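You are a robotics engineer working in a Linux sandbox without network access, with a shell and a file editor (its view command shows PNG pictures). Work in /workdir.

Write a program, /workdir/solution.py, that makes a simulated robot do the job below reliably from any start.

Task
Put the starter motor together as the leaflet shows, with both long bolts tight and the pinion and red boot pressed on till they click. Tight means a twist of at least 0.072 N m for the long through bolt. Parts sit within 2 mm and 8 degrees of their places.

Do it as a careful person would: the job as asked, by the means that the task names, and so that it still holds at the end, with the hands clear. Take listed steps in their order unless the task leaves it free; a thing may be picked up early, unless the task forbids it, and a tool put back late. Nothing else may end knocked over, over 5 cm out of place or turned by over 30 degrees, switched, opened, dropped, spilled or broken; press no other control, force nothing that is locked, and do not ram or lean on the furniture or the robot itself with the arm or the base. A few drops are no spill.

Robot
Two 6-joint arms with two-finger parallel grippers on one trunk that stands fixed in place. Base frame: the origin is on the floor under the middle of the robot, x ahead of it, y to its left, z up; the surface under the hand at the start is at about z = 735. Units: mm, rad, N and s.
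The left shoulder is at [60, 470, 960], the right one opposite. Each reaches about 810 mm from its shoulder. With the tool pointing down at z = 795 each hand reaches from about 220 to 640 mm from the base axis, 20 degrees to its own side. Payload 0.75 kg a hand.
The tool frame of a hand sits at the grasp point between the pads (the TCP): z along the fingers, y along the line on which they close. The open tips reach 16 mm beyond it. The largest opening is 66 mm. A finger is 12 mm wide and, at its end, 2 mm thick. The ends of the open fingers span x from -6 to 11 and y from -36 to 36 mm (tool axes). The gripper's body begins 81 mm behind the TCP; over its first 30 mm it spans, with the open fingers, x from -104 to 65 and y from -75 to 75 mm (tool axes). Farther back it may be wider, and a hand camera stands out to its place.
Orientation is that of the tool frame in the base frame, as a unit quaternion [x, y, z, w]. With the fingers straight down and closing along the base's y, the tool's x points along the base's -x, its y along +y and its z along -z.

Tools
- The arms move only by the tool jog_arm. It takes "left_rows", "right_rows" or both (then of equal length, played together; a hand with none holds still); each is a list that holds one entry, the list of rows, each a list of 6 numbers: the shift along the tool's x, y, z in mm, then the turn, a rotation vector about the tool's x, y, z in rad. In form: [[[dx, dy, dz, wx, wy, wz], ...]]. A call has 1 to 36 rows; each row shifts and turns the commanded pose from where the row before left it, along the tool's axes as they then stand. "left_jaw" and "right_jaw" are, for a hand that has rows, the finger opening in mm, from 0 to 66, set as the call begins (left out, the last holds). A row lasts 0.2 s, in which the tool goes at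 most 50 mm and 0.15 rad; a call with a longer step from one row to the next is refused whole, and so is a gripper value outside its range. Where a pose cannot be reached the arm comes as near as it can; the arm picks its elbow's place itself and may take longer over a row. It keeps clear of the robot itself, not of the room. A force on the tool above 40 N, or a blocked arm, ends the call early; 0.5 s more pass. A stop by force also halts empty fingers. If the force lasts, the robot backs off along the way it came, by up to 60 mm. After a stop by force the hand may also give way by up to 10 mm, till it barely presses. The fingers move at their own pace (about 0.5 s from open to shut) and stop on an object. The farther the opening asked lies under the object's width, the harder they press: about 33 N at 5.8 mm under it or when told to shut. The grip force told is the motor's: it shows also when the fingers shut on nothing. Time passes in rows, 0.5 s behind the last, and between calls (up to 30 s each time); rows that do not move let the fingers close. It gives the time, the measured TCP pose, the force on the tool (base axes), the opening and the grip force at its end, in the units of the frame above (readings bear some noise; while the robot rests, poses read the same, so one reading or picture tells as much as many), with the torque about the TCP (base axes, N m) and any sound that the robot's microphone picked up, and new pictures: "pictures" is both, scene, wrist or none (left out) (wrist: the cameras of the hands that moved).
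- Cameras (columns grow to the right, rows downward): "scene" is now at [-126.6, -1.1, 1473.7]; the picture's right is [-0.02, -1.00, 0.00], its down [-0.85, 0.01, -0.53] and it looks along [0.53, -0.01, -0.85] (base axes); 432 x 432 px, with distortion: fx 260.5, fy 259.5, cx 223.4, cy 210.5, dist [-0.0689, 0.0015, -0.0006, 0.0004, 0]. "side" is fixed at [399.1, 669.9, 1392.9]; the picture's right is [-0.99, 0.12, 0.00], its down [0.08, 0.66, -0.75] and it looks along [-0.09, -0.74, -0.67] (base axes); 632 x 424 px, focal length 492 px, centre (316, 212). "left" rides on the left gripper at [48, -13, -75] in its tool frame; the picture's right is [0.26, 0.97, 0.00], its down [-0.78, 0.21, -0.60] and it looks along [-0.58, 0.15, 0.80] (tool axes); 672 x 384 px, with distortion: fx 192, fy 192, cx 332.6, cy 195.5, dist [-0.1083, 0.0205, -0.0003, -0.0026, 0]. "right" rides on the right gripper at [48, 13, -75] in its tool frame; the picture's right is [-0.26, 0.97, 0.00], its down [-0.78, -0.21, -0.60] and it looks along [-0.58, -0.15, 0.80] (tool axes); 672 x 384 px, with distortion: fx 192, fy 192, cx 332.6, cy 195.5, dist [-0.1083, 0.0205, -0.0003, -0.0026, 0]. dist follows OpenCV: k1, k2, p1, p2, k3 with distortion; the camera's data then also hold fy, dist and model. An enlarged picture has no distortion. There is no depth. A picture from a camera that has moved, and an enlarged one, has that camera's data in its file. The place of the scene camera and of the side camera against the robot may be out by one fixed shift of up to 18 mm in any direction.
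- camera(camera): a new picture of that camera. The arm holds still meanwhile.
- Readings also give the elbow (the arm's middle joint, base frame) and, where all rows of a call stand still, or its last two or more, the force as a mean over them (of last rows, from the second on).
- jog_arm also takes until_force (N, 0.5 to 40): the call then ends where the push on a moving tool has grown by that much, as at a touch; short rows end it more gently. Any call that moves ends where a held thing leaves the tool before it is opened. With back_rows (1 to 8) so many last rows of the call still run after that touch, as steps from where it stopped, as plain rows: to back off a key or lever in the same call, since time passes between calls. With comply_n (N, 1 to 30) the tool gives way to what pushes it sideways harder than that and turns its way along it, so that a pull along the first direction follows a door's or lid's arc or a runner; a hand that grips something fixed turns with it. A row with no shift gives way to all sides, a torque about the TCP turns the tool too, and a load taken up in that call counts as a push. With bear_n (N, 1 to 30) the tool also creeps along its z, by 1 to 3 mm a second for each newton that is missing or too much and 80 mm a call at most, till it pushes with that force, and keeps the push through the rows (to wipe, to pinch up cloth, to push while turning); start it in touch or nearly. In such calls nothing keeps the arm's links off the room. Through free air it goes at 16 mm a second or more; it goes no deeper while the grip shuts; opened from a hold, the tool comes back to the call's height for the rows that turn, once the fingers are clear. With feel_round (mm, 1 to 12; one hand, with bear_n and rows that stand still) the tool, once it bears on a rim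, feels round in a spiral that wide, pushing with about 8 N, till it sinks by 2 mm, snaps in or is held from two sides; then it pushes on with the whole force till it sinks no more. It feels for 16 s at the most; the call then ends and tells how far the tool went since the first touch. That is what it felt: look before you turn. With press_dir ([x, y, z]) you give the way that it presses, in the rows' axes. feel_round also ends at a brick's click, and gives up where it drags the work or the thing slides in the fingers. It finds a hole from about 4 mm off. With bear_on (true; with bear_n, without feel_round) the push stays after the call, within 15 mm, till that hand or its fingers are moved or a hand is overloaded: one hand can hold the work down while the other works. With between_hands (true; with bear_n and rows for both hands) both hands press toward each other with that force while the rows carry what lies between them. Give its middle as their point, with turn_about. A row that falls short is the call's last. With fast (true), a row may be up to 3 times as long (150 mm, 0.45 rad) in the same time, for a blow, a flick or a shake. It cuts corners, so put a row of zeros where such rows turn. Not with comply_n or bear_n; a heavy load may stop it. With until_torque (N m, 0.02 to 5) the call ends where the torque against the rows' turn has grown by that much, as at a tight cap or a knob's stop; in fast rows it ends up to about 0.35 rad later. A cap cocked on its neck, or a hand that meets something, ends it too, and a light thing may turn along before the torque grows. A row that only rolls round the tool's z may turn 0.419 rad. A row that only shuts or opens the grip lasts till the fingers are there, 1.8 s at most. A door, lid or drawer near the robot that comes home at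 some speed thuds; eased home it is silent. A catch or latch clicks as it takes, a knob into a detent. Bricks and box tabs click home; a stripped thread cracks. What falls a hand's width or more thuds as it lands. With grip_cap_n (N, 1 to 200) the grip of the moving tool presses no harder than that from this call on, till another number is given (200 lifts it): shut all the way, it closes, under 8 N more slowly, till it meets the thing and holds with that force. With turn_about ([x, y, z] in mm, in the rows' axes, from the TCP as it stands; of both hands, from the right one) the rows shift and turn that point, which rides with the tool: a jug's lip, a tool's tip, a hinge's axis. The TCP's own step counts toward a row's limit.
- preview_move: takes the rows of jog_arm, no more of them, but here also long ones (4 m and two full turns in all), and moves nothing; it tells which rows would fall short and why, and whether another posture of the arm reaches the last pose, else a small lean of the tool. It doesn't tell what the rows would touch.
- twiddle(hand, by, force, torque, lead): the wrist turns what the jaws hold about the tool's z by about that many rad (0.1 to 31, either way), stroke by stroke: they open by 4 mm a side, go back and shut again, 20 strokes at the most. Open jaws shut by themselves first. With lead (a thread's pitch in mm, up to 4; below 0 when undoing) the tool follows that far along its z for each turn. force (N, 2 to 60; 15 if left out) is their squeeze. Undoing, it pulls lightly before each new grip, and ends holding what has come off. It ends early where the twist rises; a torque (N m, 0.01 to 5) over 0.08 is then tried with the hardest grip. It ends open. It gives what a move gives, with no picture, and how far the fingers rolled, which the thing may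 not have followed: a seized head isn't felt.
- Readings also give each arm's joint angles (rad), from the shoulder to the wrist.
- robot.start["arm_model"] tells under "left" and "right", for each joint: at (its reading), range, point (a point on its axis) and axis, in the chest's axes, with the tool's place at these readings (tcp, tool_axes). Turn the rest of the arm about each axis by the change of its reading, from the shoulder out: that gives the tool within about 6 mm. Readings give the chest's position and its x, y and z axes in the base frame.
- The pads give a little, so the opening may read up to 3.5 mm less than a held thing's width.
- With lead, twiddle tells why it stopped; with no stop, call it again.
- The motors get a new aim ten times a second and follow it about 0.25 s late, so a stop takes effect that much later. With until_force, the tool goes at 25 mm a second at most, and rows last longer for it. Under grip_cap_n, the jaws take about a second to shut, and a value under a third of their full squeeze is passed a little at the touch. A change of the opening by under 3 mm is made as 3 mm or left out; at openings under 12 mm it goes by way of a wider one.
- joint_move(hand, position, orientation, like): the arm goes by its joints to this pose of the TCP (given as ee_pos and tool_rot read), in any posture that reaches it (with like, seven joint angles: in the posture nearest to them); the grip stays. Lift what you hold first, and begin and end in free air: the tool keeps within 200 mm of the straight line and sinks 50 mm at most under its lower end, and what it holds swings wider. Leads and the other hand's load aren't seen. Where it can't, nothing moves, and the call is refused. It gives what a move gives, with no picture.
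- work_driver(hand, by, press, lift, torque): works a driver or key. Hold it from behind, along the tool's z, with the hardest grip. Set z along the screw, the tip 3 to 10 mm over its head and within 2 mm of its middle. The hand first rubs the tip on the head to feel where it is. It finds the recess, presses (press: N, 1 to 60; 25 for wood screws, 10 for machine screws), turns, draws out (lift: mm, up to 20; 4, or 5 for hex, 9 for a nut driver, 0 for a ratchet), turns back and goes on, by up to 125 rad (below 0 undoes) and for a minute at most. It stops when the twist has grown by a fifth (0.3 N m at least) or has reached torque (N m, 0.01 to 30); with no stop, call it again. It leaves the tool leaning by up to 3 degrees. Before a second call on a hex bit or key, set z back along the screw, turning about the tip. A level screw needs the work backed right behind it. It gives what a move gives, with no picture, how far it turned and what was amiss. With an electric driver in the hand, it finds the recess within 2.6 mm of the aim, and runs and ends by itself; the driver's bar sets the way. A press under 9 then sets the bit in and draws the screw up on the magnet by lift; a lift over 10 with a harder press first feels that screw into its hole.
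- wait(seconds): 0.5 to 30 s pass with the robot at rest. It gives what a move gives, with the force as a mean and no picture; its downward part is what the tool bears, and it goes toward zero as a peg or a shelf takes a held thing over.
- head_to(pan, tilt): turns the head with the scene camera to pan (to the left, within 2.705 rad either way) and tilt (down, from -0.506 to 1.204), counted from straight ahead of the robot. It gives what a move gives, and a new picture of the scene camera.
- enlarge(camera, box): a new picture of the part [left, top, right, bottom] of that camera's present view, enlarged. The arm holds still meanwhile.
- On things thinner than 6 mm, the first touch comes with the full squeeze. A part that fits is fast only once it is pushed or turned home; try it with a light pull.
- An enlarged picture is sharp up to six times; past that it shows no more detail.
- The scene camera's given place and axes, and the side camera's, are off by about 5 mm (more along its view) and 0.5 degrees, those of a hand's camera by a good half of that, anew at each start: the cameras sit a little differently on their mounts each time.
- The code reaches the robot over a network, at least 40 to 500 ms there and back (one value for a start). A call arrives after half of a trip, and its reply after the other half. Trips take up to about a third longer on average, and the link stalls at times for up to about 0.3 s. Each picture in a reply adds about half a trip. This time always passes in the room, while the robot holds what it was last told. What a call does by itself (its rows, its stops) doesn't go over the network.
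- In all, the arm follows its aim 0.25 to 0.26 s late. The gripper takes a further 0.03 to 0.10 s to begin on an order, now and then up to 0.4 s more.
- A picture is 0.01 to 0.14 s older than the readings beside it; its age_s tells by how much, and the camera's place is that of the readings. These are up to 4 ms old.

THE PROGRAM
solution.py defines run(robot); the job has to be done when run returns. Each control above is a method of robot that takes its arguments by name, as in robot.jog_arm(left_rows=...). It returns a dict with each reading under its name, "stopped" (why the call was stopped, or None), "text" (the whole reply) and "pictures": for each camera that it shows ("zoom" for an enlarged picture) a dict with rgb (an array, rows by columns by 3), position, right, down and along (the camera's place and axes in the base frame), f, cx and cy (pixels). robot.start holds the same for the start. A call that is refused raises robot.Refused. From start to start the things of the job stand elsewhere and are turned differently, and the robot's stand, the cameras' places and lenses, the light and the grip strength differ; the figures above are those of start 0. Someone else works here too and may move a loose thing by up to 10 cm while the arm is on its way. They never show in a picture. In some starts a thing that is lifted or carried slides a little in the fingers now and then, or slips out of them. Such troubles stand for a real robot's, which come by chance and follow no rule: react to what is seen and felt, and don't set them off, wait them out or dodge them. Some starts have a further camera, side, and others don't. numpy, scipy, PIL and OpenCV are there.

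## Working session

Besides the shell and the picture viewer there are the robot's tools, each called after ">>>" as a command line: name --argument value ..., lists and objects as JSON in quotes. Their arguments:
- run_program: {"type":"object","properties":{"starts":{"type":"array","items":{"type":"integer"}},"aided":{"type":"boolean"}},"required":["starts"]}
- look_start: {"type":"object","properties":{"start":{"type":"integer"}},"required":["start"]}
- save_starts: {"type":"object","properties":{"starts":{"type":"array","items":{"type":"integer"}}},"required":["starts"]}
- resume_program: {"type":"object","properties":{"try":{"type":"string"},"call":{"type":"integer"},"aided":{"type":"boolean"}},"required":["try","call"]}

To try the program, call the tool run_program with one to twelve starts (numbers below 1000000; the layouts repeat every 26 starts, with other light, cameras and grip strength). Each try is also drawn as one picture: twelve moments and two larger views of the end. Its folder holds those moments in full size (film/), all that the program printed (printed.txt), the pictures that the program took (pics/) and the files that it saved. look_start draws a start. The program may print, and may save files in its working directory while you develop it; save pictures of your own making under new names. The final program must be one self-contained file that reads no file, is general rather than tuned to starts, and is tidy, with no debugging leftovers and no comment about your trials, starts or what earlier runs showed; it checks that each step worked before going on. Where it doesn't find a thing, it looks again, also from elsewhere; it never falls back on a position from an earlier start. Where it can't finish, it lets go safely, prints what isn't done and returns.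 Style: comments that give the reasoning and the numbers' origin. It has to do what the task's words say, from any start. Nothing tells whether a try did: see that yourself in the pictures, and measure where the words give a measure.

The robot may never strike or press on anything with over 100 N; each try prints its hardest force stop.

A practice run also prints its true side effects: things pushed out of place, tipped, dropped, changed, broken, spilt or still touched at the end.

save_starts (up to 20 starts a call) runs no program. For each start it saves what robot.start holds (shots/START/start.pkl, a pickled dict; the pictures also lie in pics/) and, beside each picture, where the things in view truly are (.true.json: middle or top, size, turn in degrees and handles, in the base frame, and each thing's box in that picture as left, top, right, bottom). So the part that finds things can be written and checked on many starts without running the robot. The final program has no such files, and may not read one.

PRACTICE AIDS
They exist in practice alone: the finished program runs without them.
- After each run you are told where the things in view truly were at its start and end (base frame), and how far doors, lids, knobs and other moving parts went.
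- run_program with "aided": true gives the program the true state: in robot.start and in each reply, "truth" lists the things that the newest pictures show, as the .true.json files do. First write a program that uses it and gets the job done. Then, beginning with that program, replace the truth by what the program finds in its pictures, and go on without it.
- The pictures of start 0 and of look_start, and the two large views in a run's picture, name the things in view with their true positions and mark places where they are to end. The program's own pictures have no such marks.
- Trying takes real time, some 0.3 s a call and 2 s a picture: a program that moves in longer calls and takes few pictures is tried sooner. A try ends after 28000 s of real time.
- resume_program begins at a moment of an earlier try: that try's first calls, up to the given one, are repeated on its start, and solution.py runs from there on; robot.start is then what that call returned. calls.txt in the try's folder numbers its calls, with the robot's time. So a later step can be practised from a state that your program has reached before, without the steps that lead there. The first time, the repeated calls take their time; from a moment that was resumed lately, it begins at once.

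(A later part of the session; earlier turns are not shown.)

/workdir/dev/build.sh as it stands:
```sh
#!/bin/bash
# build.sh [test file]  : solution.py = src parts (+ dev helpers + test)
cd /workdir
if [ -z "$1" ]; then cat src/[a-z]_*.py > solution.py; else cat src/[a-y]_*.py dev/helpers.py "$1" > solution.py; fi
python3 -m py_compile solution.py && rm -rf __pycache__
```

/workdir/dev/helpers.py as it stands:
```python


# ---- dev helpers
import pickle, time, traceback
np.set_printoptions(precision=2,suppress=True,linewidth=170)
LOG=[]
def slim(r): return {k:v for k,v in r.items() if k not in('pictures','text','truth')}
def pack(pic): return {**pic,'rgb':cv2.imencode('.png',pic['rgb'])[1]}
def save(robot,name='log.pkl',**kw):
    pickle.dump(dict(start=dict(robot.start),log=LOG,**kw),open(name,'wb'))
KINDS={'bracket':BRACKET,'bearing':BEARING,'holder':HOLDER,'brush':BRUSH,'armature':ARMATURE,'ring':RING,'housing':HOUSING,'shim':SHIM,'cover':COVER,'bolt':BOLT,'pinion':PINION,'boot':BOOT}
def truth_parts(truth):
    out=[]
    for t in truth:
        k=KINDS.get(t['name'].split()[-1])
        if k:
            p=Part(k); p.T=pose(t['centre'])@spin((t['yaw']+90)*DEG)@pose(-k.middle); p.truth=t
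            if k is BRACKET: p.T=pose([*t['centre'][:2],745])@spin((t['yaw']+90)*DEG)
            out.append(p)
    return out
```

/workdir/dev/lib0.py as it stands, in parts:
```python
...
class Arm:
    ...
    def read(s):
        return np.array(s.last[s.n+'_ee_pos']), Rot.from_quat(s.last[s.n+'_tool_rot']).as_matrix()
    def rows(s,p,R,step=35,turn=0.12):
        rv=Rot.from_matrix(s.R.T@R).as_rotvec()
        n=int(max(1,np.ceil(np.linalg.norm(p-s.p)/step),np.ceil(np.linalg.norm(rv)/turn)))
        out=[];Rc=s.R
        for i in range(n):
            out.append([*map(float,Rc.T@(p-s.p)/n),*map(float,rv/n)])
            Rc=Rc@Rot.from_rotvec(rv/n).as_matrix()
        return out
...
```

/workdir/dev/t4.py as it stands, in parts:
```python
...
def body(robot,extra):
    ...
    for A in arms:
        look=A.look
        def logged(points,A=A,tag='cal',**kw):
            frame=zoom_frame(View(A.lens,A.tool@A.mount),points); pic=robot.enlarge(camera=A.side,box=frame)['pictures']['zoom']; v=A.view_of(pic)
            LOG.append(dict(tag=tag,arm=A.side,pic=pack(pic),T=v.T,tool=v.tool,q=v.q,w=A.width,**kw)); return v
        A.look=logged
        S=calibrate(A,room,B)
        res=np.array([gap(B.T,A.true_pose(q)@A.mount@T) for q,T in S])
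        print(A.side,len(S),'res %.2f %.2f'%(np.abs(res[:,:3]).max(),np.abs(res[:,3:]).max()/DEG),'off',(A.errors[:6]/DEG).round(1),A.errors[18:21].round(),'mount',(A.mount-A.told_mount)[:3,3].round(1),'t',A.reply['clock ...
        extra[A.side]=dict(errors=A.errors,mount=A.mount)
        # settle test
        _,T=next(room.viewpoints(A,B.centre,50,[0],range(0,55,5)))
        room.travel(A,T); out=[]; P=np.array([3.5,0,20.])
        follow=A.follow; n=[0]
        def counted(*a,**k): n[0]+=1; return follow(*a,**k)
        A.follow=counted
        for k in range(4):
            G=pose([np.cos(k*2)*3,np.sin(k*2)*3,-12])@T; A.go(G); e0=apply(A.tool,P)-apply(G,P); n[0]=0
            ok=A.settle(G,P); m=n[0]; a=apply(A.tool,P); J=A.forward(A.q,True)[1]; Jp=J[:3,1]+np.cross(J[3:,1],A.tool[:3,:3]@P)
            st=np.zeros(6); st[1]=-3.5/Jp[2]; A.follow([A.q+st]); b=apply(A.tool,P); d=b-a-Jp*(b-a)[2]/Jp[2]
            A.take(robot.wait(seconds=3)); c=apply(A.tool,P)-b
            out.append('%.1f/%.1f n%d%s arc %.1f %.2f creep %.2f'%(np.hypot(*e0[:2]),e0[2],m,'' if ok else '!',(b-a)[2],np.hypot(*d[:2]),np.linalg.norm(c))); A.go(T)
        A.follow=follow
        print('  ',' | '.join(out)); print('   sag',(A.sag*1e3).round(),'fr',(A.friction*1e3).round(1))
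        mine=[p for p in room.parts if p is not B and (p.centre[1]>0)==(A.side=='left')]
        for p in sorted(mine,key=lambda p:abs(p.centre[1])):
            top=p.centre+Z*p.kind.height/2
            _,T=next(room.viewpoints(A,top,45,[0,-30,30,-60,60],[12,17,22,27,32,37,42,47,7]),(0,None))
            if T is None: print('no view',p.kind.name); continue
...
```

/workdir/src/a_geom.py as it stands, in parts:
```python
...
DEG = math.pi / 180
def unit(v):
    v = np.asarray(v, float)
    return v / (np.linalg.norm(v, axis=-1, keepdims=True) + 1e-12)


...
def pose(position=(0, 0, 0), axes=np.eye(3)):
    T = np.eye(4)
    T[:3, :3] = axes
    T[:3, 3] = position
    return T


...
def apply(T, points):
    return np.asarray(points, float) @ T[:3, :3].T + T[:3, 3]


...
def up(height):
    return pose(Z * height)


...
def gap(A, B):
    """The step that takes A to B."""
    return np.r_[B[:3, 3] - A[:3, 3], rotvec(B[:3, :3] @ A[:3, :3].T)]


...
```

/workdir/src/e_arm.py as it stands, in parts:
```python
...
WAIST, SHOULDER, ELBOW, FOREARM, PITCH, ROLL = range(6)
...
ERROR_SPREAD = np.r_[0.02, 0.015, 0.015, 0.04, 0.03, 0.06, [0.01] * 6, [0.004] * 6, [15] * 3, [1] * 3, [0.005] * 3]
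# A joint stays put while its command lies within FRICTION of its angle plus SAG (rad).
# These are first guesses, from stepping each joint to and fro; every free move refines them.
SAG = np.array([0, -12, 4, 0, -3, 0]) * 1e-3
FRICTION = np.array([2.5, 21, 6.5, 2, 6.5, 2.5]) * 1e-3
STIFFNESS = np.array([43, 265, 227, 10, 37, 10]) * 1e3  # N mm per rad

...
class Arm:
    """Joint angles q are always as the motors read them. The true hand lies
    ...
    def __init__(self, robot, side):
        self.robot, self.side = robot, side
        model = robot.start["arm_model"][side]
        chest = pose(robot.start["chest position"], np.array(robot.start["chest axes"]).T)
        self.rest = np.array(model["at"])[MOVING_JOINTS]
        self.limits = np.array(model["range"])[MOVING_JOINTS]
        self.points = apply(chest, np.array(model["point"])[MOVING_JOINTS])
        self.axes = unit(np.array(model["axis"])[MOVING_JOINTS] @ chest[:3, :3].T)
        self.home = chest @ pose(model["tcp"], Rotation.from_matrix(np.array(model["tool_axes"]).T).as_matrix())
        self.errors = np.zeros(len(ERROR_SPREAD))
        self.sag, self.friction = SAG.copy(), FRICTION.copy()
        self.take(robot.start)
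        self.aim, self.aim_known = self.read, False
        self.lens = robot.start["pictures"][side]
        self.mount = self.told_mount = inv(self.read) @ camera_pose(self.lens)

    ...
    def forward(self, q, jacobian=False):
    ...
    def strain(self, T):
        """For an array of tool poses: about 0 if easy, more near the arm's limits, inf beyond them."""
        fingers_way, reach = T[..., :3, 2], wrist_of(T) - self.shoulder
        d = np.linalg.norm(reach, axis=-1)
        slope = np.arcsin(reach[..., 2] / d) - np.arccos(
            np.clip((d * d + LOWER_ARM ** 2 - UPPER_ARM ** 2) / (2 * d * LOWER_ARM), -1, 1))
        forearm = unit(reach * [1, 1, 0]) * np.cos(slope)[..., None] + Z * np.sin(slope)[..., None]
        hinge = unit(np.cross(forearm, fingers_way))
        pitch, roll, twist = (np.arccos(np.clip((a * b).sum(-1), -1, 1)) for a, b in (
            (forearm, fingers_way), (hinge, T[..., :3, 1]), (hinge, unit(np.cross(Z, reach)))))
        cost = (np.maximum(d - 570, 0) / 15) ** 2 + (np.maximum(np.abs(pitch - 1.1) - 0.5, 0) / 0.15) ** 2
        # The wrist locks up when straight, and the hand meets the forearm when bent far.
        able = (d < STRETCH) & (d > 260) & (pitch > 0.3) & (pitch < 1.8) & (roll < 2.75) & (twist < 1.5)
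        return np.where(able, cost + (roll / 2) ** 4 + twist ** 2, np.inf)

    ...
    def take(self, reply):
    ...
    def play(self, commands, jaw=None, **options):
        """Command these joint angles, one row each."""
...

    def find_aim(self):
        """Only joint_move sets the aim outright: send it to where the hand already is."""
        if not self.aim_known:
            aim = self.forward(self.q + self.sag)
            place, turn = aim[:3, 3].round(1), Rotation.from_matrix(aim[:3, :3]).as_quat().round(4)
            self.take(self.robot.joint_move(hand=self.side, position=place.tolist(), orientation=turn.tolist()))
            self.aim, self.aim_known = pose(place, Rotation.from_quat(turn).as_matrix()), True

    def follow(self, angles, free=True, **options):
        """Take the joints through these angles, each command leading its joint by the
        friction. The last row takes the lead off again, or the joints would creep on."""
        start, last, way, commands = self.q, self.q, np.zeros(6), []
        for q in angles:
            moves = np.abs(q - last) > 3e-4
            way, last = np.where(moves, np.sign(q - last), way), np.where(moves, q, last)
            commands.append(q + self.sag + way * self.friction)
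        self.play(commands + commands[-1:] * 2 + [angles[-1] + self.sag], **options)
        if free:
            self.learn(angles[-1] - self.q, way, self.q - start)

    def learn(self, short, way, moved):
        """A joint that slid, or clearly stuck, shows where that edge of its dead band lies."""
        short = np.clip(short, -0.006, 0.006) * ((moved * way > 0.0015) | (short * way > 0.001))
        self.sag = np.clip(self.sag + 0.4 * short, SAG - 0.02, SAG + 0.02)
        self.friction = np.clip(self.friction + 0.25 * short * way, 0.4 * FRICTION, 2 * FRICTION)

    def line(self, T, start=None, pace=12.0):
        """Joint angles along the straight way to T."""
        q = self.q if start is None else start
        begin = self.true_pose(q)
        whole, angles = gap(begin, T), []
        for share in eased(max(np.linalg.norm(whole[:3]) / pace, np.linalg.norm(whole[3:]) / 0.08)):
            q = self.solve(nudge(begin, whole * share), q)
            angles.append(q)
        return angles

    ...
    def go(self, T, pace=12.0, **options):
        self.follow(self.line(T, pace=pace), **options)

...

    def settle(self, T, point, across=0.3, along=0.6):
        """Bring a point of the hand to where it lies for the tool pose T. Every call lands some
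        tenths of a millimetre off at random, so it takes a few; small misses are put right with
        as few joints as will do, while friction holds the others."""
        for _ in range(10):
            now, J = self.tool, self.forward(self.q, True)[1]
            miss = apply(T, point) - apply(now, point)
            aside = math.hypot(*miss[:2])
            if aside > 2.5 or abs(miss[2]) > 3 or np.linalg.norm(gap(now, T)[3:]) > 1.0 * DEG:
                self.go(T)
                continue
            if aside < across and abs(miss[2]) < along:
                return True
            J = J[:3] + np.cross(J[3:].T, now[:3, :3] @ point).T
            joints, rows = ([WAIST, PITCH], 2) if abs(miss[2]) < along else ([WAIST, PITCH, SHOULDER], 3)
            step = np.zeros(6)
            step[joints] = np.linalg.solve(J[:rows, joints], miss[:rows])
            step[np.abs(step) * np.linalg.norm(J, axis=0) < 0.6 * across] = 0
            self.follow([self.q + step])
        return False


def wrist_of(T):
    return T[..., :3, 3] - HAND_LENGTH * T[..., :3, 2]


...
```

```bash
cd /workdir; python3 - <<'E'
s=open('src/e_arm.py').read()
a=s.index('# A joint stays put'); b=s.index('STIFFNESS =')
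s=s[:a]+s[b:]
s=s.replace("* 1e3  # N mm per rad","* 1e3  # of the joints, N mm per rad")
s=s.replace("        self.sag, self.friction = SAG.copy(), FRICTION.copy()\n","        self.drift, self.load = np.zeros(6), 0.0  # what `dead_band` has yet to learn; the load in N\n")
s=s.replace('''        cost = (np.maximum(d - 570, 0) / 15) ** 2 +''','''        # The straighter the elbow, the less exactly the hand comes to rest.
        cost = (np.maximum(d - 520, 0) / 25) ** 2 +''')
a=s.index('    def find_aim'); b=s.index('    def line(')
s=s[:a]+'''    def find_aim(self):
        """Only joint_move sets the aim outright: send it to where the hand already is."""
        if not self.aim_known:
            aim = self.forward(self.q + self.dead_band(self.q)[0])
            place, turn = aim[:3, 3].round(1), Rotation.from_matrix(aim[:3, :3]).as_quat().round(4)
            self.take(self.robot.joint_move(hand=self.side, position=place.tolist(), orientation=turn.tolist()))
            self.aim, self.aim_known = pose(place, Rotation.from_quat(turn).as_matrix()), True

    def dead_band(self, q):
        """A joint stays put while its command lies within `friction` of its angle plus `sag`.
        The figures (mrad) come from moving each joint to and fro at several reaches."""
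        T, J = self.forward(q, True)
        reach = np.linalg.norm((T[:3, 3] - 150 * T[:3, 2] - self.points[SHOULDER])[:2])
        sag = np.array([0, 2.9 - 0.059 * reach, -4.7, 0, -1.3, 0]) + [0, 0, 0, 0.03, 0.035, 0] * J[2]
        friction = np.array([2.3, 7 + 0.0272 * reach, 6, 2.1, 4, 2.4])
        return sag / 1000 + self.drift + J[2] * self.load / STIFFNESS, friction / 1000

    def follow(self, angles, free=True, **options):
        """Take the joints through these angles, each command leading its joint by the
        friction. The last row takes the lead off again, or the joints would creep on."""
        start, last, way, commands = self.q, self.q, np.zeros(6), []
        for q in angles:
            moves = np.abs(q - last) > 6e-4
            way, last = np.where(moves, np.sign(q - last), way), np.where(moves, q, last)
            sag, friction = self.dead_band(q)
            commands.append(q + sag + way * friction)
        self.play(commands + commands[-1:] * 2 + [angles[-1] + sag], **options)
        if free:
            slid = np.abs(self.q - start) > 0.012
            self.drift = np.clip(self.drift + 0.15 * slid * np.clip(angles[-1] - self.q, -0.005, 0.005), -0.01, 0.01)

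'''+s[b:]
a=s.index('    def settle('); b=s.index('\n\ndef wrist_of')
s=s[:a]+'''    def settle(self, T, point, across=0.5, along=1.0, tries=4):
        """Bring a point of the hand to where it lies for the tool pose T. Each call lands
        about 0.45 mm off at random, so it may take a few."""
        for _ in range(tries):
            miss = apply(T, point) - apply(self.tool, point)
            if math.hypot(*miss[:2]) < across and abs(miss[2]) < along and np.abs(gap(self.tool, T)[3:]).max() < DEG:
                return
            self.go(T)
'''+s[b:]
open('src/e_arm.py','w').write(s)
s=open('dev/t4.py').read()
a=s.index("        follow=A.follow"); b=s.index("        mine=")
s=s[:a]+'''        for k in range(4):
            G=pose([np.cos(k*2)*3,np.sin(k*2)*3,-12])@T; A.go(G); e0=apply(A.tool,P)-apply(G,P); t=A.reply['clock']
            A.settle(G,P); t=A.reply['clock']-t; e1=apply(A.tool,P)-apply(G,P); A.go(up(-5)@G); e2=apply(A.tool,P)-apply(up(-5)@G,P)
            LOG.append(dict(tag='settle',e=np.array([e0,e1,e2]),t=t,d=np.linalg.norm(wrist_of(G)-A.shoulder),rad=unit((G[:3,3]-A.shoulder)*[1,1,0]),drift=A.drift)); A.go(T)
'''+s[b:]
s=s.replace("print(A.side,len(S),'res %.2f %.2f'%(np.abs(res[:,:3]).max(),np.abs(res[:,3:]).max()/DEG),'off',(A.errors[:6]/DEG).round(1),A.errors[18:21].round(),'mount',(A.mount-A.told_mount)[:3,3].round(1),'t',A.reply['clock'])","print(A.side[0],len(S),'res %.2f %.2f'%(np.abs(res[:,:3]).max(),np.abs(res[:,3:]).max()/DEG),end=' ')")
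open('dev/t4.py','w').write(s)
E
bash dev/build.sh dev/t4.py
```

```text
(no output)
```

>>> run_program --starts '[3,7,8,9,13,18,20,24]' --aided true

```text
start 3: the program ran to its end; ended at 210 s after 125 calls; force stops 0; side effects: none; picture: runs/018_start3/film.png
truly, at the start (base frame, mm): starter end bracket middle [363.0, -87.0, 756.0], turned -87.0 degrees; ball bearing middle [300.0, 10.0, 756.0], turned -87.0 degrees; brown brush holder middle [297.0, 85.0, 758.0], turned -87.0 degrees; carbon brush middle [423.0, -254.0, 751.0], turned -121.0 degrees; carbon brush middle [477.0, 228.0, 741.0], turned -155.0 degrees; starter armature middle [298.0, 248.0, 785.0], turned -62.0 degrees; red seal ring middle [292.0, 164.0, 754.0], turned -87.0 degrees; black magnet housing middle [367.0, 166.0, 773.0], turned -179.0 degrees; brass shim middle [311.0, -185.0, 754.0], turned -87.0 degrees; starter nose cover middle [324.0, -259.0, 756.0], turned -87.0 degrees; long through bolt middle [446.0, -288.0, 782.0], turned -87.0 degrees; long through bolt middle [449.0, -338.0, 782.0], turned -87.0 degrees; steel pinion middle [454.0, -147.0, 751.0], turned -36.0 degrees; red terminal boot middle [287.0, -121.0, 752.0], turned 0.0 degrees; starter parts board middle [336.0, -89.0, 765.0], turned -87.0 degrees; starter leaflet middle [643.0, -86.0, 868.0], turned -80.0 degrees
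truly, at the end (base frame, mm): starter end bracket middle [363.0, -87.0, 756.0], turned -87.0 degrees; ball bearing middle [300.0, 10.0, 756.0], turned -87.0 degrees; brown brush holder middle [297.0, 85.0, 758.0], turned -87.0 degrees; carbon brush middle [423.0, -254.0, 751.0], turned -121.0 degrees; carbon brush middle [477.0, 228.0, 741.0], turned -155.0 degrees; starter armature middle [298.0, 248.0, 785.0], turned -62.0 degrees; red seal ring middle [292.0, 164.0, 754.0], turned -87.0 degrees; black magnet housing middle [367.0, 166.0, 773.0], turned -179.0 degrees; brass shim middle [311.0, -185.0, 754.0], turned -87.0 degrees; starter nose cover middle [324.0, -259.0, 756.0], turned -87.0 degrees; long through bolt middle [446.0, -288.0, 782.0], turned -87.0 degrees; long through bolt middle [449.0, -338.0, 782.0], turned -87.0 degrees; steel pinion middle [454.0, -147.0, 751.0], turned -36.0 degrees; red terminal boot middle [287.0, -121.0, 752.0], turned 0.0 degrees; yellow patch lead middle [464.0, -565.0, 737.0]; orange work shirt middle [539.0, 445.0, 781.0], its own corners (two of the hem, then the upper outer ends) [[499.0, 485.0, 737.0], [433.0, 411.0, 737.0], [555.0, 385.0, 736.0], [463.0, 552.0, 736.0]], the middle of its top edge [540.0, 447.0, 737.0], 12% lying open
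l 7 res 0.41 0.22 r 6 res 0.24 0.15 cpu 9 t 209.6

start 7: the program ran to its end; ended at 201 s after 126 calls; force stops 0; side effects: none; picture: runs/018_start7/film.png
truly, at the start (base frame, mm): starter end bracket middle [362.0, -30.0, 756.0], turned -90.0 degrees; ball bearing middle [305.0, 70.0, 756.0], turned -90.0 degrees; brown brush holder middle [305.0, 145.0, 758.0], turned -90.0 degrees; carbon brush middle [510.0, 66.0, 741.0], turned 131.0 degrees; carbon brush middle [419.0, 182.0, 751.0], turned -160.0 degrees; starter armature middle [398.0, 107.0, 795.0], turned 100.0 degrees; red seal ring middle [305.0, 225.0, 754.0], turned -90.0 degrees; black magnet housing middle [462.0, 241.0, 773.0], turned -157.0 degrees; brass shim middle [305.0, -125.0, 754.0], turned -90.0 degrees; starter nose cover middle [407.0, -127.0, 756.0], turned -160.0 degrees; long through bolt middle [435.0, -235.0, 782.0], turned -90.0 degrees; long through bolt middle [435.0, -285.0, 782.0], turned -90.0 degrees; steel pinion middle [488.0, -135.0, 747.0], turned 13.0 degrees; red terminal boot middle [493.0, -38.0, 742.0], turned -94.0 degrees; green cross screwdriver middle [230.0, -180.0, 760.0], turned -90.0 degrees; starter parts board middle [335.0, -30.0, 765.0], turned -90.0 degrees
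truly, at the end (base frame, mm): starter end bracket middle [362.0, -30.0, 756.0], turned -90.0 degrees; ball bearing middle [305.0, 70.0, 756.0], turned -90.0 degrees; brown brush holder middle [305.0, 145.0, 758.0], turned -90.0 degrees; carbon brush middle [510.0, 66.0, 741.0], turned 131.0 degrees; carbon brush middle [419.0, 182.0, 751.0], turned -160.0 degrees; starter armature middle [398.0, 107.0, 795.0], turned 100.0 degrees; red seal ring middle [305.0, 225.0, 754.0], turned -90.0 degrees; black magnet housing middle [462.0, 241.0, 773.0], turned -157.0 degrees; brass shim middle [305.0, -125.0, 754.0], turned -90.0 degrees; starter nose cover middle [407.0, -127.0, 756.0], turned -160.0 degrees; long through bolt middle [435.0, -235.0, 782.0], turned -90.0 degrees; long through bolt middle [435.0, -285.0, 782.0], turned -90.0 degrees; steel pinion middle [488.0, -135.0, 747.0], turned 13.0 degrees; red terminal boot middle [493.0, -38.0, 742.0], turned -94.0 degrees; yellow patch lead middle [464.0, -515.0, 737.0]; orange work shirt middle [539.0, 495.0, 781.0], its own corners (two of the hem, then the upper outer ends) [[499.0, 535.0, 737.0], [433.0, 460.0, 737.0], [555.0, 435.0, 736.0], [463.0, 601.0, 736.0]], the middle of its top edge [540.0, 497.0, 737.0], 12% lying open
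l 7 res 0.18 0.08 r 7 res 0.25 0.33 cpu 10 t 200.7

start 8: the program ran to its end; ended at 206 s after 130 calls; force stops 0; side effects: none; picture: runs/018_start8/film.png
truly, at the start (base frame, mm): starter end bracket middle [443.0, 16.0, 756.0], turned -89.0 degrees; ball bearing middle [385.0, 115.0, 756.0], turned -89.0 degrees; brown brush holder middle [384.0, 190.0, 758.0], turned -89.0 degrees; carbon brush middle [591.0, -50.0, 741.0], turned 66.0 degrees; carbon brush middle [572.0, 283.0, 740.0], turned -13.0 degrees; starter armature middle [510.0, 210.0, 762.0], turned 176.0 degrees; red seal ring middle [382.0, 270.0, 754.0], turned -89.0 degrees; black magnet housing middle [421.0, 366.0, 763.0], turned -45.0 degrees; brass shim middle [388.0, -80.0, 754.0], turned -89.0 degrees; starter nose cover middle [399.0, -155.0, 756.0], turned -89.0 degrees; long through bolt middle [520.0, -188.0, 782.0], turned -89.0 degrees; long through bolt middle [521.0, -238.0, 782.0], turned -89.0 degrees; steel pinion middle [498.0, -54.0, 751.0], turned 176.0 degrees; red terminal boot middle [577.0, 9.0, 742.0], turned -6.0 degrees; green cross screwdriver middle [314.0, -136.0, 760.0], turned -89.0 degrees; starter parts board middle [416.0, 16.0, 765.0], turned -89.0 degrees
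truly, at the end (base frame, mm): starter end bracket middle [443.0, 16.0, 756.0], turned -89.0 degrees; ball bearing middle [385.0, 115.0, 756.0], turned -89.0 degrees; brown brush holder middle [384.0, 190.0, 758.0], turned -89.0 degrees; carbon brush middle [591.0, -50.0, 741.0], turned 66.0 degrees; carbon brush middle [572.0, 283.0, 740.0], turned -13.0 degrees; starter armature middle [510.0, 210.0, 762.0], turned 176.0 degrees; red seal ring middle [382.0, 270.0, 754.0], turned -89.0 degrees; black magnet housing middle [421.0, 366.0, 763.0], turned -45.0 degrees; brass shim middle [388.0, -80.0, 754.0], turned -89.0 degrees; starter nose cover middle [399.0, -155.0, 756.0], turned -89.0 degrees; long through bolt middle [520.0, -188.0, 782.0], turned -89.0 degrees; long through bolt middle [521.0, -238.0, 782.0], turned -89.0 degrees; steel pinion middle [498.0, -54.0, 751.0], turned 176.0 degrees; red terminal boot middle [577.0, 9.0, 742.0], turned -6.0 degrees; yellow patch lead middle [564.0, -465.0, 737.0]; red patch lead middle [564.0, -595.0, 737.0]
l 7 res 0.29 0.25 r 7 res 0.30 0.23 cpu 10 t 206.4

start 9: the program ran to its end; ended at 211 s after 128 calls; force stops 0; side effects: none; picture: runs/018_start9/film.png
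truly, at the start (base frame, mm): starter end bracket middle [412.0, 20.0, 756.0], turned -90.0 degrees; ball bearing middle [355.0, 120.0, 756.0], turned -90.0 degrees; brown brush holder middle [355.0, 195.0, 758.0], turned -90.0 degrees; carbon brush middle [548.0, 82.0, 741.0], turned -4.0 degrees; starter armature middle [422.0, 328.0, 785.0], turned -131.0 degrees; red seal ring middle [355.0, 275.0, 754.0], turned -90.0 degrees; black magnet housing middle [543.0, 143.0, 770.0], turned -80.0 degrees; brass shim middle [355.0, -75.0, 754.0], turned -90.0 degrees; starter nose cover middle [365.0, -150.0, 756.0], turned -90.0 degrees; long through bolt middle [485.0, -185.0, 782.0], turned -90.0 degrees; long through bolt middle [485.0, -235.0, 782.0], turned -90.0 degrees; steel pinion middle [538.0, -30.0, 747.0], turned 117.0 degrees; red terminal boot middle [336.0, -4.0, 752.0], turned 61.0 degrees; green cross screwdriver middle [280.0, -130.0, 760.0], turned -90.0 degrees; starter parts board middle [385.0, 20.0, 765.0], turned -90.0 degrees
truly, at the end (base frame, mm): starter end bracket middle [412.0, 20.0, 756.0], turned -90.0 degrees; ball bearing middle [355.0, 120.0, 756.0], turned -90.0 degrees; brown brush holder middle [355.0, 195.0, 758.0], turned -90.0 degrees; carbon brush middle [548.0, 82.0, 741.0], turned -4.0 degrees; starter armature middle [422.0, 328.0, 785.0], turned -131.0 degrees; red seal ring middle [355.0, 275.0, 754.0], turned -90.0 degrees; black magnet housing middle [543.0, 143.0, 770.0], turned -80.0 degrees; brass shim middle [355.0, -75.0, 754.0], turned -90.0 degrees; starter nose cover middle [365.0, -150.0, 756.0], turned -90.0 degrees; long through bolt middle [485.0, -185.0, 782.0], turned -90.0 degrees; long through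 bolt middle [485.0, -235.0, 782.0], turned -90.0 degrees; steel pinion middle [538.0, -30.0, 747.0], turned 117.0 degrees; red terminal boot middle [336.0, -4.0, 752.0], turned 61.0 degrees; yellow patch lead middle [514.0, -465.0, 737.0]; red patch lead middle [514.0, -595.0, 737.0]; orange work shirt middle [589.0, 545.0, 781.0], its own corners (two of the hem, then the upper outer ends) [[549.0, 585.0, 737.0], [483.0, 511.0, 737.0], [605.0, 485.0, 736.0], [513.0, 652.0, 736.0]], the middle of its top edge [590.0, 547.0, 737.0], 12% lying open
l 7 res 0.23 0.12 r 7 res 0.22 0.28 cpu 10 t 211.0

start 13: the program ran to its end; ended at 224 s after 129 calls; force stops 0; side effects: none; picture: runs/018_start13/film.png
truly, at the start (base frame, mm): starter end bracket middle [467.0, -124.0, 756.0], turned -89.0 degrees; ball bearing middle [408.0, -25.0, 756.0], turned -89.0 degrees; brown brush holder middle [406.0, 50.0, 758.0], turned -89.0 degrees; carbon brush middle [395.0, -128.0, 751.0], turned 43.0 degrees; carbon brush middle [580.0, 86.0, 751.0], turned 64.0 degrees; starter armature middle [542.0, -3.0, 799.0], turned -89.0 degrees; red seal ring middle [405.0, 130.0, 754.0], turned -89.0 degrees; black magnet housing middle [480.0, 88.0, 773.0], turned 5.0 degrees; brass shim middle [411.0, -220.0, 754.0], turned -89.0 degrees; starter nose cover middle [439.0, -313.0, 756.0], turned 11.0 degrees; long through bolt middle [543.0, -328.0, 782.0], turned -89.0 degrees; long through bolt middle [544.0, -378.0, 782.0], turned -89.0 degrees; steel pinion middle [504.0, -194.0, 751.0], turned -21.0 degrees; red terminal boot middle [569.0, -283.0, 752.0], turned -138.0 degrees; green cross screwdriver middle [337.0, -277.0, 760.0], turned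 -89.0 degrees; starter parts board middle [440.0, -125.0, 765.0], turned -89.0 degrees
truly, at the end (base frame, mm): starter end bracket middle [467.0, -124.0, 756.0], turned -89.0 degrees; ball bearing middle [408.0, -25.0, 756.0], turned -89.0 degrees; brown brush holder middle [406.0, 50.0, 758.0], turned -89.0 degrees; carbon brush middle [395.0, -128.0, 751.0], turned 43.0 degrees; carbon brush middle [580.0, 86.0, 751.0], turned 64.0 degrees; starter armature middle [542.0, -3.0, 799.0], turned -89.0 degrees; red seal ring middle [405.0, 130.0, 754.0], turned -89.0 degrees; black magnet housing middle [480.0, 88.0, 773.0], turned 5.0 degrees; brass shim middle [411.0, -220.0, 754.0], turned -89.0 degrees; starter nose cover middle [439.0, -313.0, 756.0], turned 11.0 degrees; long through bolt middle [543.0, -328.0, 782.0], turned -89.0 degrees; long through bolt middle [544.0, -378.0, 782.0], turned -89.0 degrees; steel pinion middle [504.0, -194.0, 751.0], turned -21.0 degrees; red terminal boot middle [569.0, -283.0, 752.0], turned -138.0 degrees; green cross screwdriver middle [337.0, -277.0, 760.0], turned -89.0 degrees; yellow patch lead middle [564.0, -615.0, 737.0]
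l 6 res 0.29 0.19 r 7 res 0.17 0.15 cpu 10 t 223.5

start 18: the program ran to its end; ended at 218 s after 134 calls; force stops 0; side effects: none; picture: runs/018_start18/film.png
truly, at the start (base frame, mm): starter end bracket middle [412.0, 70.0, 756.0], turned -90.0 degrees; ball bearing middle [355.0, 170.0, 756.0], turned -90.0 degrees; brown brush holder middle [355.0, 245.0, 758.0], turned -90.0 degrees; carbon brush middle [386.0, 176.0, 751.0], turned 59.0 degrees; carbon brush middle [445.0, 192.0, 751.0], turned 42.0 degrees; starter armature middle [470.0, 361.0, 795.0], turned -51.0 degrees; red seal ring middle [355.0, 325.0, 754.0], turned -90.0 degrees; black magnet housing middle [515.0, 253.0, 773.0], turned 112.0 degrees; brass shim middle [355.0, -25.0, 754.0], turned -90.0 degrees; starter nose cover middle [516.0, -35.0, 756.0], turned -147.0 degrees; long through bolt middle [485.0, -135.0, 782.0], turned -90.0 degrees; long through bolt middle [485.0, -185.0, 782.0], turned -90.0 degrees; steel pinion middle [324.0, 100.0, 751.0], turned -87.0 degrees; red terminal boot middle [561.0, 35.0, 742.0], turned -98.0 degrees; green cross screwdriver middle [280.0, -80.0, 760.0], turned -90.0 degrees; starter parts board middle [385.0, 70.0, 765.0], turned -90.0 degrees
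truly, at the end (base frame, mm): starter end bracket middle [412.0, 70.0, 756.0], turned -90.0 degrees; ball bearing middle [355.0, 170.0, 756.0], turned -90.0 degrees; brown brush holder middle [355.0, 245.0, 758.0], turned -90.0 degrees; carbon brush middle [386.0, 176.0, 751.0], turned 59.0 degrees; carbon brush middle [445.0, 192.0, 751.0], turned 42.0 degrees; starter armature middle [470.0, 361.0, 795.0], turned -51.0 degrees; red seal ring middle [355.0, 325.0, 754.0], turned -90.0 degrees; black magnet housing middle [515.0, 253.0, 773.0], turned 112.0 degrees; brass shim middle [355.0, -25.0, 754.0], turned -90.0 degrees; starter nose cover middle [516.0, -35.0, 756.0], turned -147.0 degrees; long through bolt middle [485.0, -135.0, 782.0], turned -90.0 degrees; long through bolt middle [485.0, -185.0, 782.0], turned -90.0 degrees; steel pinion middle [324.0, 100.0, 751.0], turned -87.0 degrees; red terminal boot middle [561.0, 35.0, 742.0], turned -98.0 degrees; red patch lead middle [514.0, -545.0, 737.0]; yellow patch lead middle [514.0, -415.0, 737.0]
l 6 res 0.15 0.11 r 7 res 0.60 0.32 cpu 9 t 217.7

start 20: the program ran to its end; ended at 199 s after 125 calls; force stops 0; side effects: none; picture: runs/018_start20/film.png
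truly, at the start (base frame, mm): starter end bracket middle [362.0, -80.0, 756.0], turned -90.0 degrees; ball bearing middle [305.0, 20.0, 756.0], turned -90.0 degrees; brown brush holder middle [305.0, 95.0, 758.0], turned -90.0 degrees; carbon brush middle [534.0, -167.0, 741.0], turned -47.0 degrees; carbon brush middle [395.0, 105.0, 751.0], turned -54.0 degrees; starter armature middle [545.0, 48.0, 753.0], turned -49.0 degrees; red seal ring middle [305.0, 175.0, 754.0], turned -90.0 degrees; black magnet housing middle [476.0, 154.0, 773.0], turned 0.0 degrees; brass shim middle [305.0, -175.0, 754.0], turned -90.0 degrees; starter nose cover middle [355.0, -249.0, 756.0], turned -122.0 degrees; long through bolt middle [435.0, -285.0, 782.0], turned -90.0 degrees; long through bolt middle [435.0, -335.0, 782.0], turned -90.0 degrees; steel pinion middle [510.0, -49.0, 741.0], turned 116.0 degrees; red terminal boot middle [396.0, -142.0, 752.0], turned 172.0 degrees; starter parts board middle [335.0, -80.0, 765.0], turned -90.0 degrees; green cross screwdriver middle [230.0, -230.0, 760.0], turned -90.0 degrees
truly, at the end (base frame, mm): starter end bracket middle [362.0, -80.0, 756.0], turned -90.0 degrees; ball bearing middle [305.0, 20.0, 756.0], turned -90.0 degrees; brown brush holder middle [305.0, 95.0, 758.0], turned -90.0 degrees; carbon brush middle [534.0, -167.0, 741.0], turned -47.0 degrees; carbon brush middle [395.0, 105.0, 751.0], turned -54.0 degrees; starter armature middle [545.0, 48.0, 753.0], turned -49.0 degrees; red seal ring middle [305.0, 175.0, 754.0], turned -90.0 degrees; black magnet housing middle [476.0, 154.0, 773.0], turned 0.0 degrees; brass shim middle [305.0, -175.0, 754.0], turned -90.0 degrees; starter nose cover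 middle [355.0, -249.0, 756.0], turned -122.0 degrees; long through bolt middle [435.0, -285.0, 782.0], turned -90.0 degrees; long through bolt middle [435.0, -335.0, 782.0], turned -90.0 degrees; steel pinion middle [510.0, -49.0, 741.0], turned 116.0 degrees; red terminal boot middle [396.0, -142.0, 752.0], turned 172.0 degrees; yellow patch lead middle [464.0, -565.0, 737.0]; orange work shirt middle [539.0, 445.0, 781.0], its own corners (two of the hem, then the upper outer ends) [[499.0, 485.0, 737.0], [433.0, 411.0, 737.0], [555.0, 385.0, 736.0], [463.0, 552.0, 736.0]], the middle of its top edge [540.0, 447.0, 737.0], 12% lying open
l 7 res 0.39 0.28 r 6 res 0.19 0.15 cpu 9 t 198.9

start 24: the program ran to its end; ended at 205 s after 127 calls; force stops 0; side effects: none; picture: runs/018_start24/film.png
truly, at the start (base frame, mm): starter end bracket middle [347.0, -129.0, 756.0], turned -91.0 degrees; ball bearing middle [293.0, -28.0, 756.0], turned -91.0 degrees; brown brush holder middle [295.0, 47.0, 758.0], turned -91.0 degrees; carbon brush middle [404.0, -59.0, 751.0], turned -33.0 degrees; carbon brush middle [405.0, -6.0, 751.0], turned -160.0 degrees; starter armature middle [379.0, 59.0, 795.0], turned 28.0 degrees; red seal ring middle [297.0, 127.0, 754.0], turned -91.0 degrees; black magnet housing middle [456.0, 117.0, 773.0], turned 172.0 degrees; brass shim middle [288.0, -223.0, 754.0], turned -91.0 degrees; starter nose cover middle [296.0, -298.0, 756.0], turned -91.0 degrees; long through bolt middle [415.0, -336.0, 782.0], turned -91.0 degrees; long through bolt middle [413.0, -386.0, 782.0], turned -91.0 degrees; steel pinion middle [360.0, -63.0, 751.0], turned -99.0 degrees; red terminal boot middle [515.0, -110.0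, 742.0], turned 61.0 degrees; starter parts board middle [320.0, -129.0, 765.0], turned -91.0 degrees; green cross screwdriver middle [211.0, -276.0, 760.0], turned -91.0 degrees
truly, at the end (base frame, mm): starter end bracket middle [347.0, -129.0, 756.0], turned -91.0 degrees; ball bearing middle [293.0, -28.0, 756.0], turned -91.0 degrees; brown brush holder middle [295.0, 47.0, 758.0], turned -91.0 degrees; carbon brush middle [404.0, -59.0, 751.0], turned -33.0 degrees; carbon brush middle [405.0, -6.0, 751.0], turned -160.0 degrees; starter armature middle [379.0, 59.0, 795.0], turned 28.0 degrees; red seal ring middle [297.0, 127.0, 754.0], turned -91.0 degrees; black magnet housing middle [456.0, 117.0, 773.0], turned 172.0 degrees; brass shim middle [288.0, -223.0, 754.0], turned -91.0 degrees; starter nose cover middle [296.0, -298.0, 756.0], turned -91.0 degrees; long through bolt middle [415.0, -336.0, 782.0], turned -91.0 degrees; long through bolt middle [413.0, -386.0, 782.0], turned -91.0 degrees; steel pinion middle [360.0, -63.0, 751.0], turned -99.0 degrees; red terminal boot middle [515.0, -110.0, 742.0], turned 61.0 degrees; yellow patch lead middle [464.0, -615.0, 737.0]; orange work shirt middle [539.0, 395.0, 781.0], its own corners (two of the hem, then the upper outer ends) [[499.0, 435.0, 737.0], [433.0, 361.0, 737.0], [555.0, 335.0, 736.0], [463.0, 502.0, 736.0]], the middle of its top edge [540.0, 397.0, 737.0], 12% lying open
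l 7 res 0.21 0.15 r 6 res 0.39 0.33 cpu 10 t 205.1
```

```bash
cd /workdir; wc -l src/*.py dev/*.py
```

```text
   82 src/a_geom.py
  164 src/b_shapes.py
  164 src/c_view.py
   39 src/d_hand.py
  269 src/e_arm.py
  105 src/f_parts.py
  101 src/g_room.py
   88 src/h_calibrate.py
   28 dev/an5.py
   22 dev/br.py
   38 dev/env.py
   26 dev/errm.py
   22 dev/fing.py
   13 dev/hand.py
    9 dev/hand2.py
   20 dev/helpers.py
   28 dev/layouts.py
   97 dev/lib0.py
   17 dev/mont.py
   10 dev/mount.py
   63 dev/parts.py
   19 dev/plat.py
   19 dev/plat2.py
   16 dev/reach.py
   18 dev/s0.py
   49 dev/shape.py
    3 dev/show.py
   38 dev/t1.py
   23 dev/t2.py
   61 dev/t3.py
   42 dev/t4.py
   42 dev/t5.py
 1735 total
```

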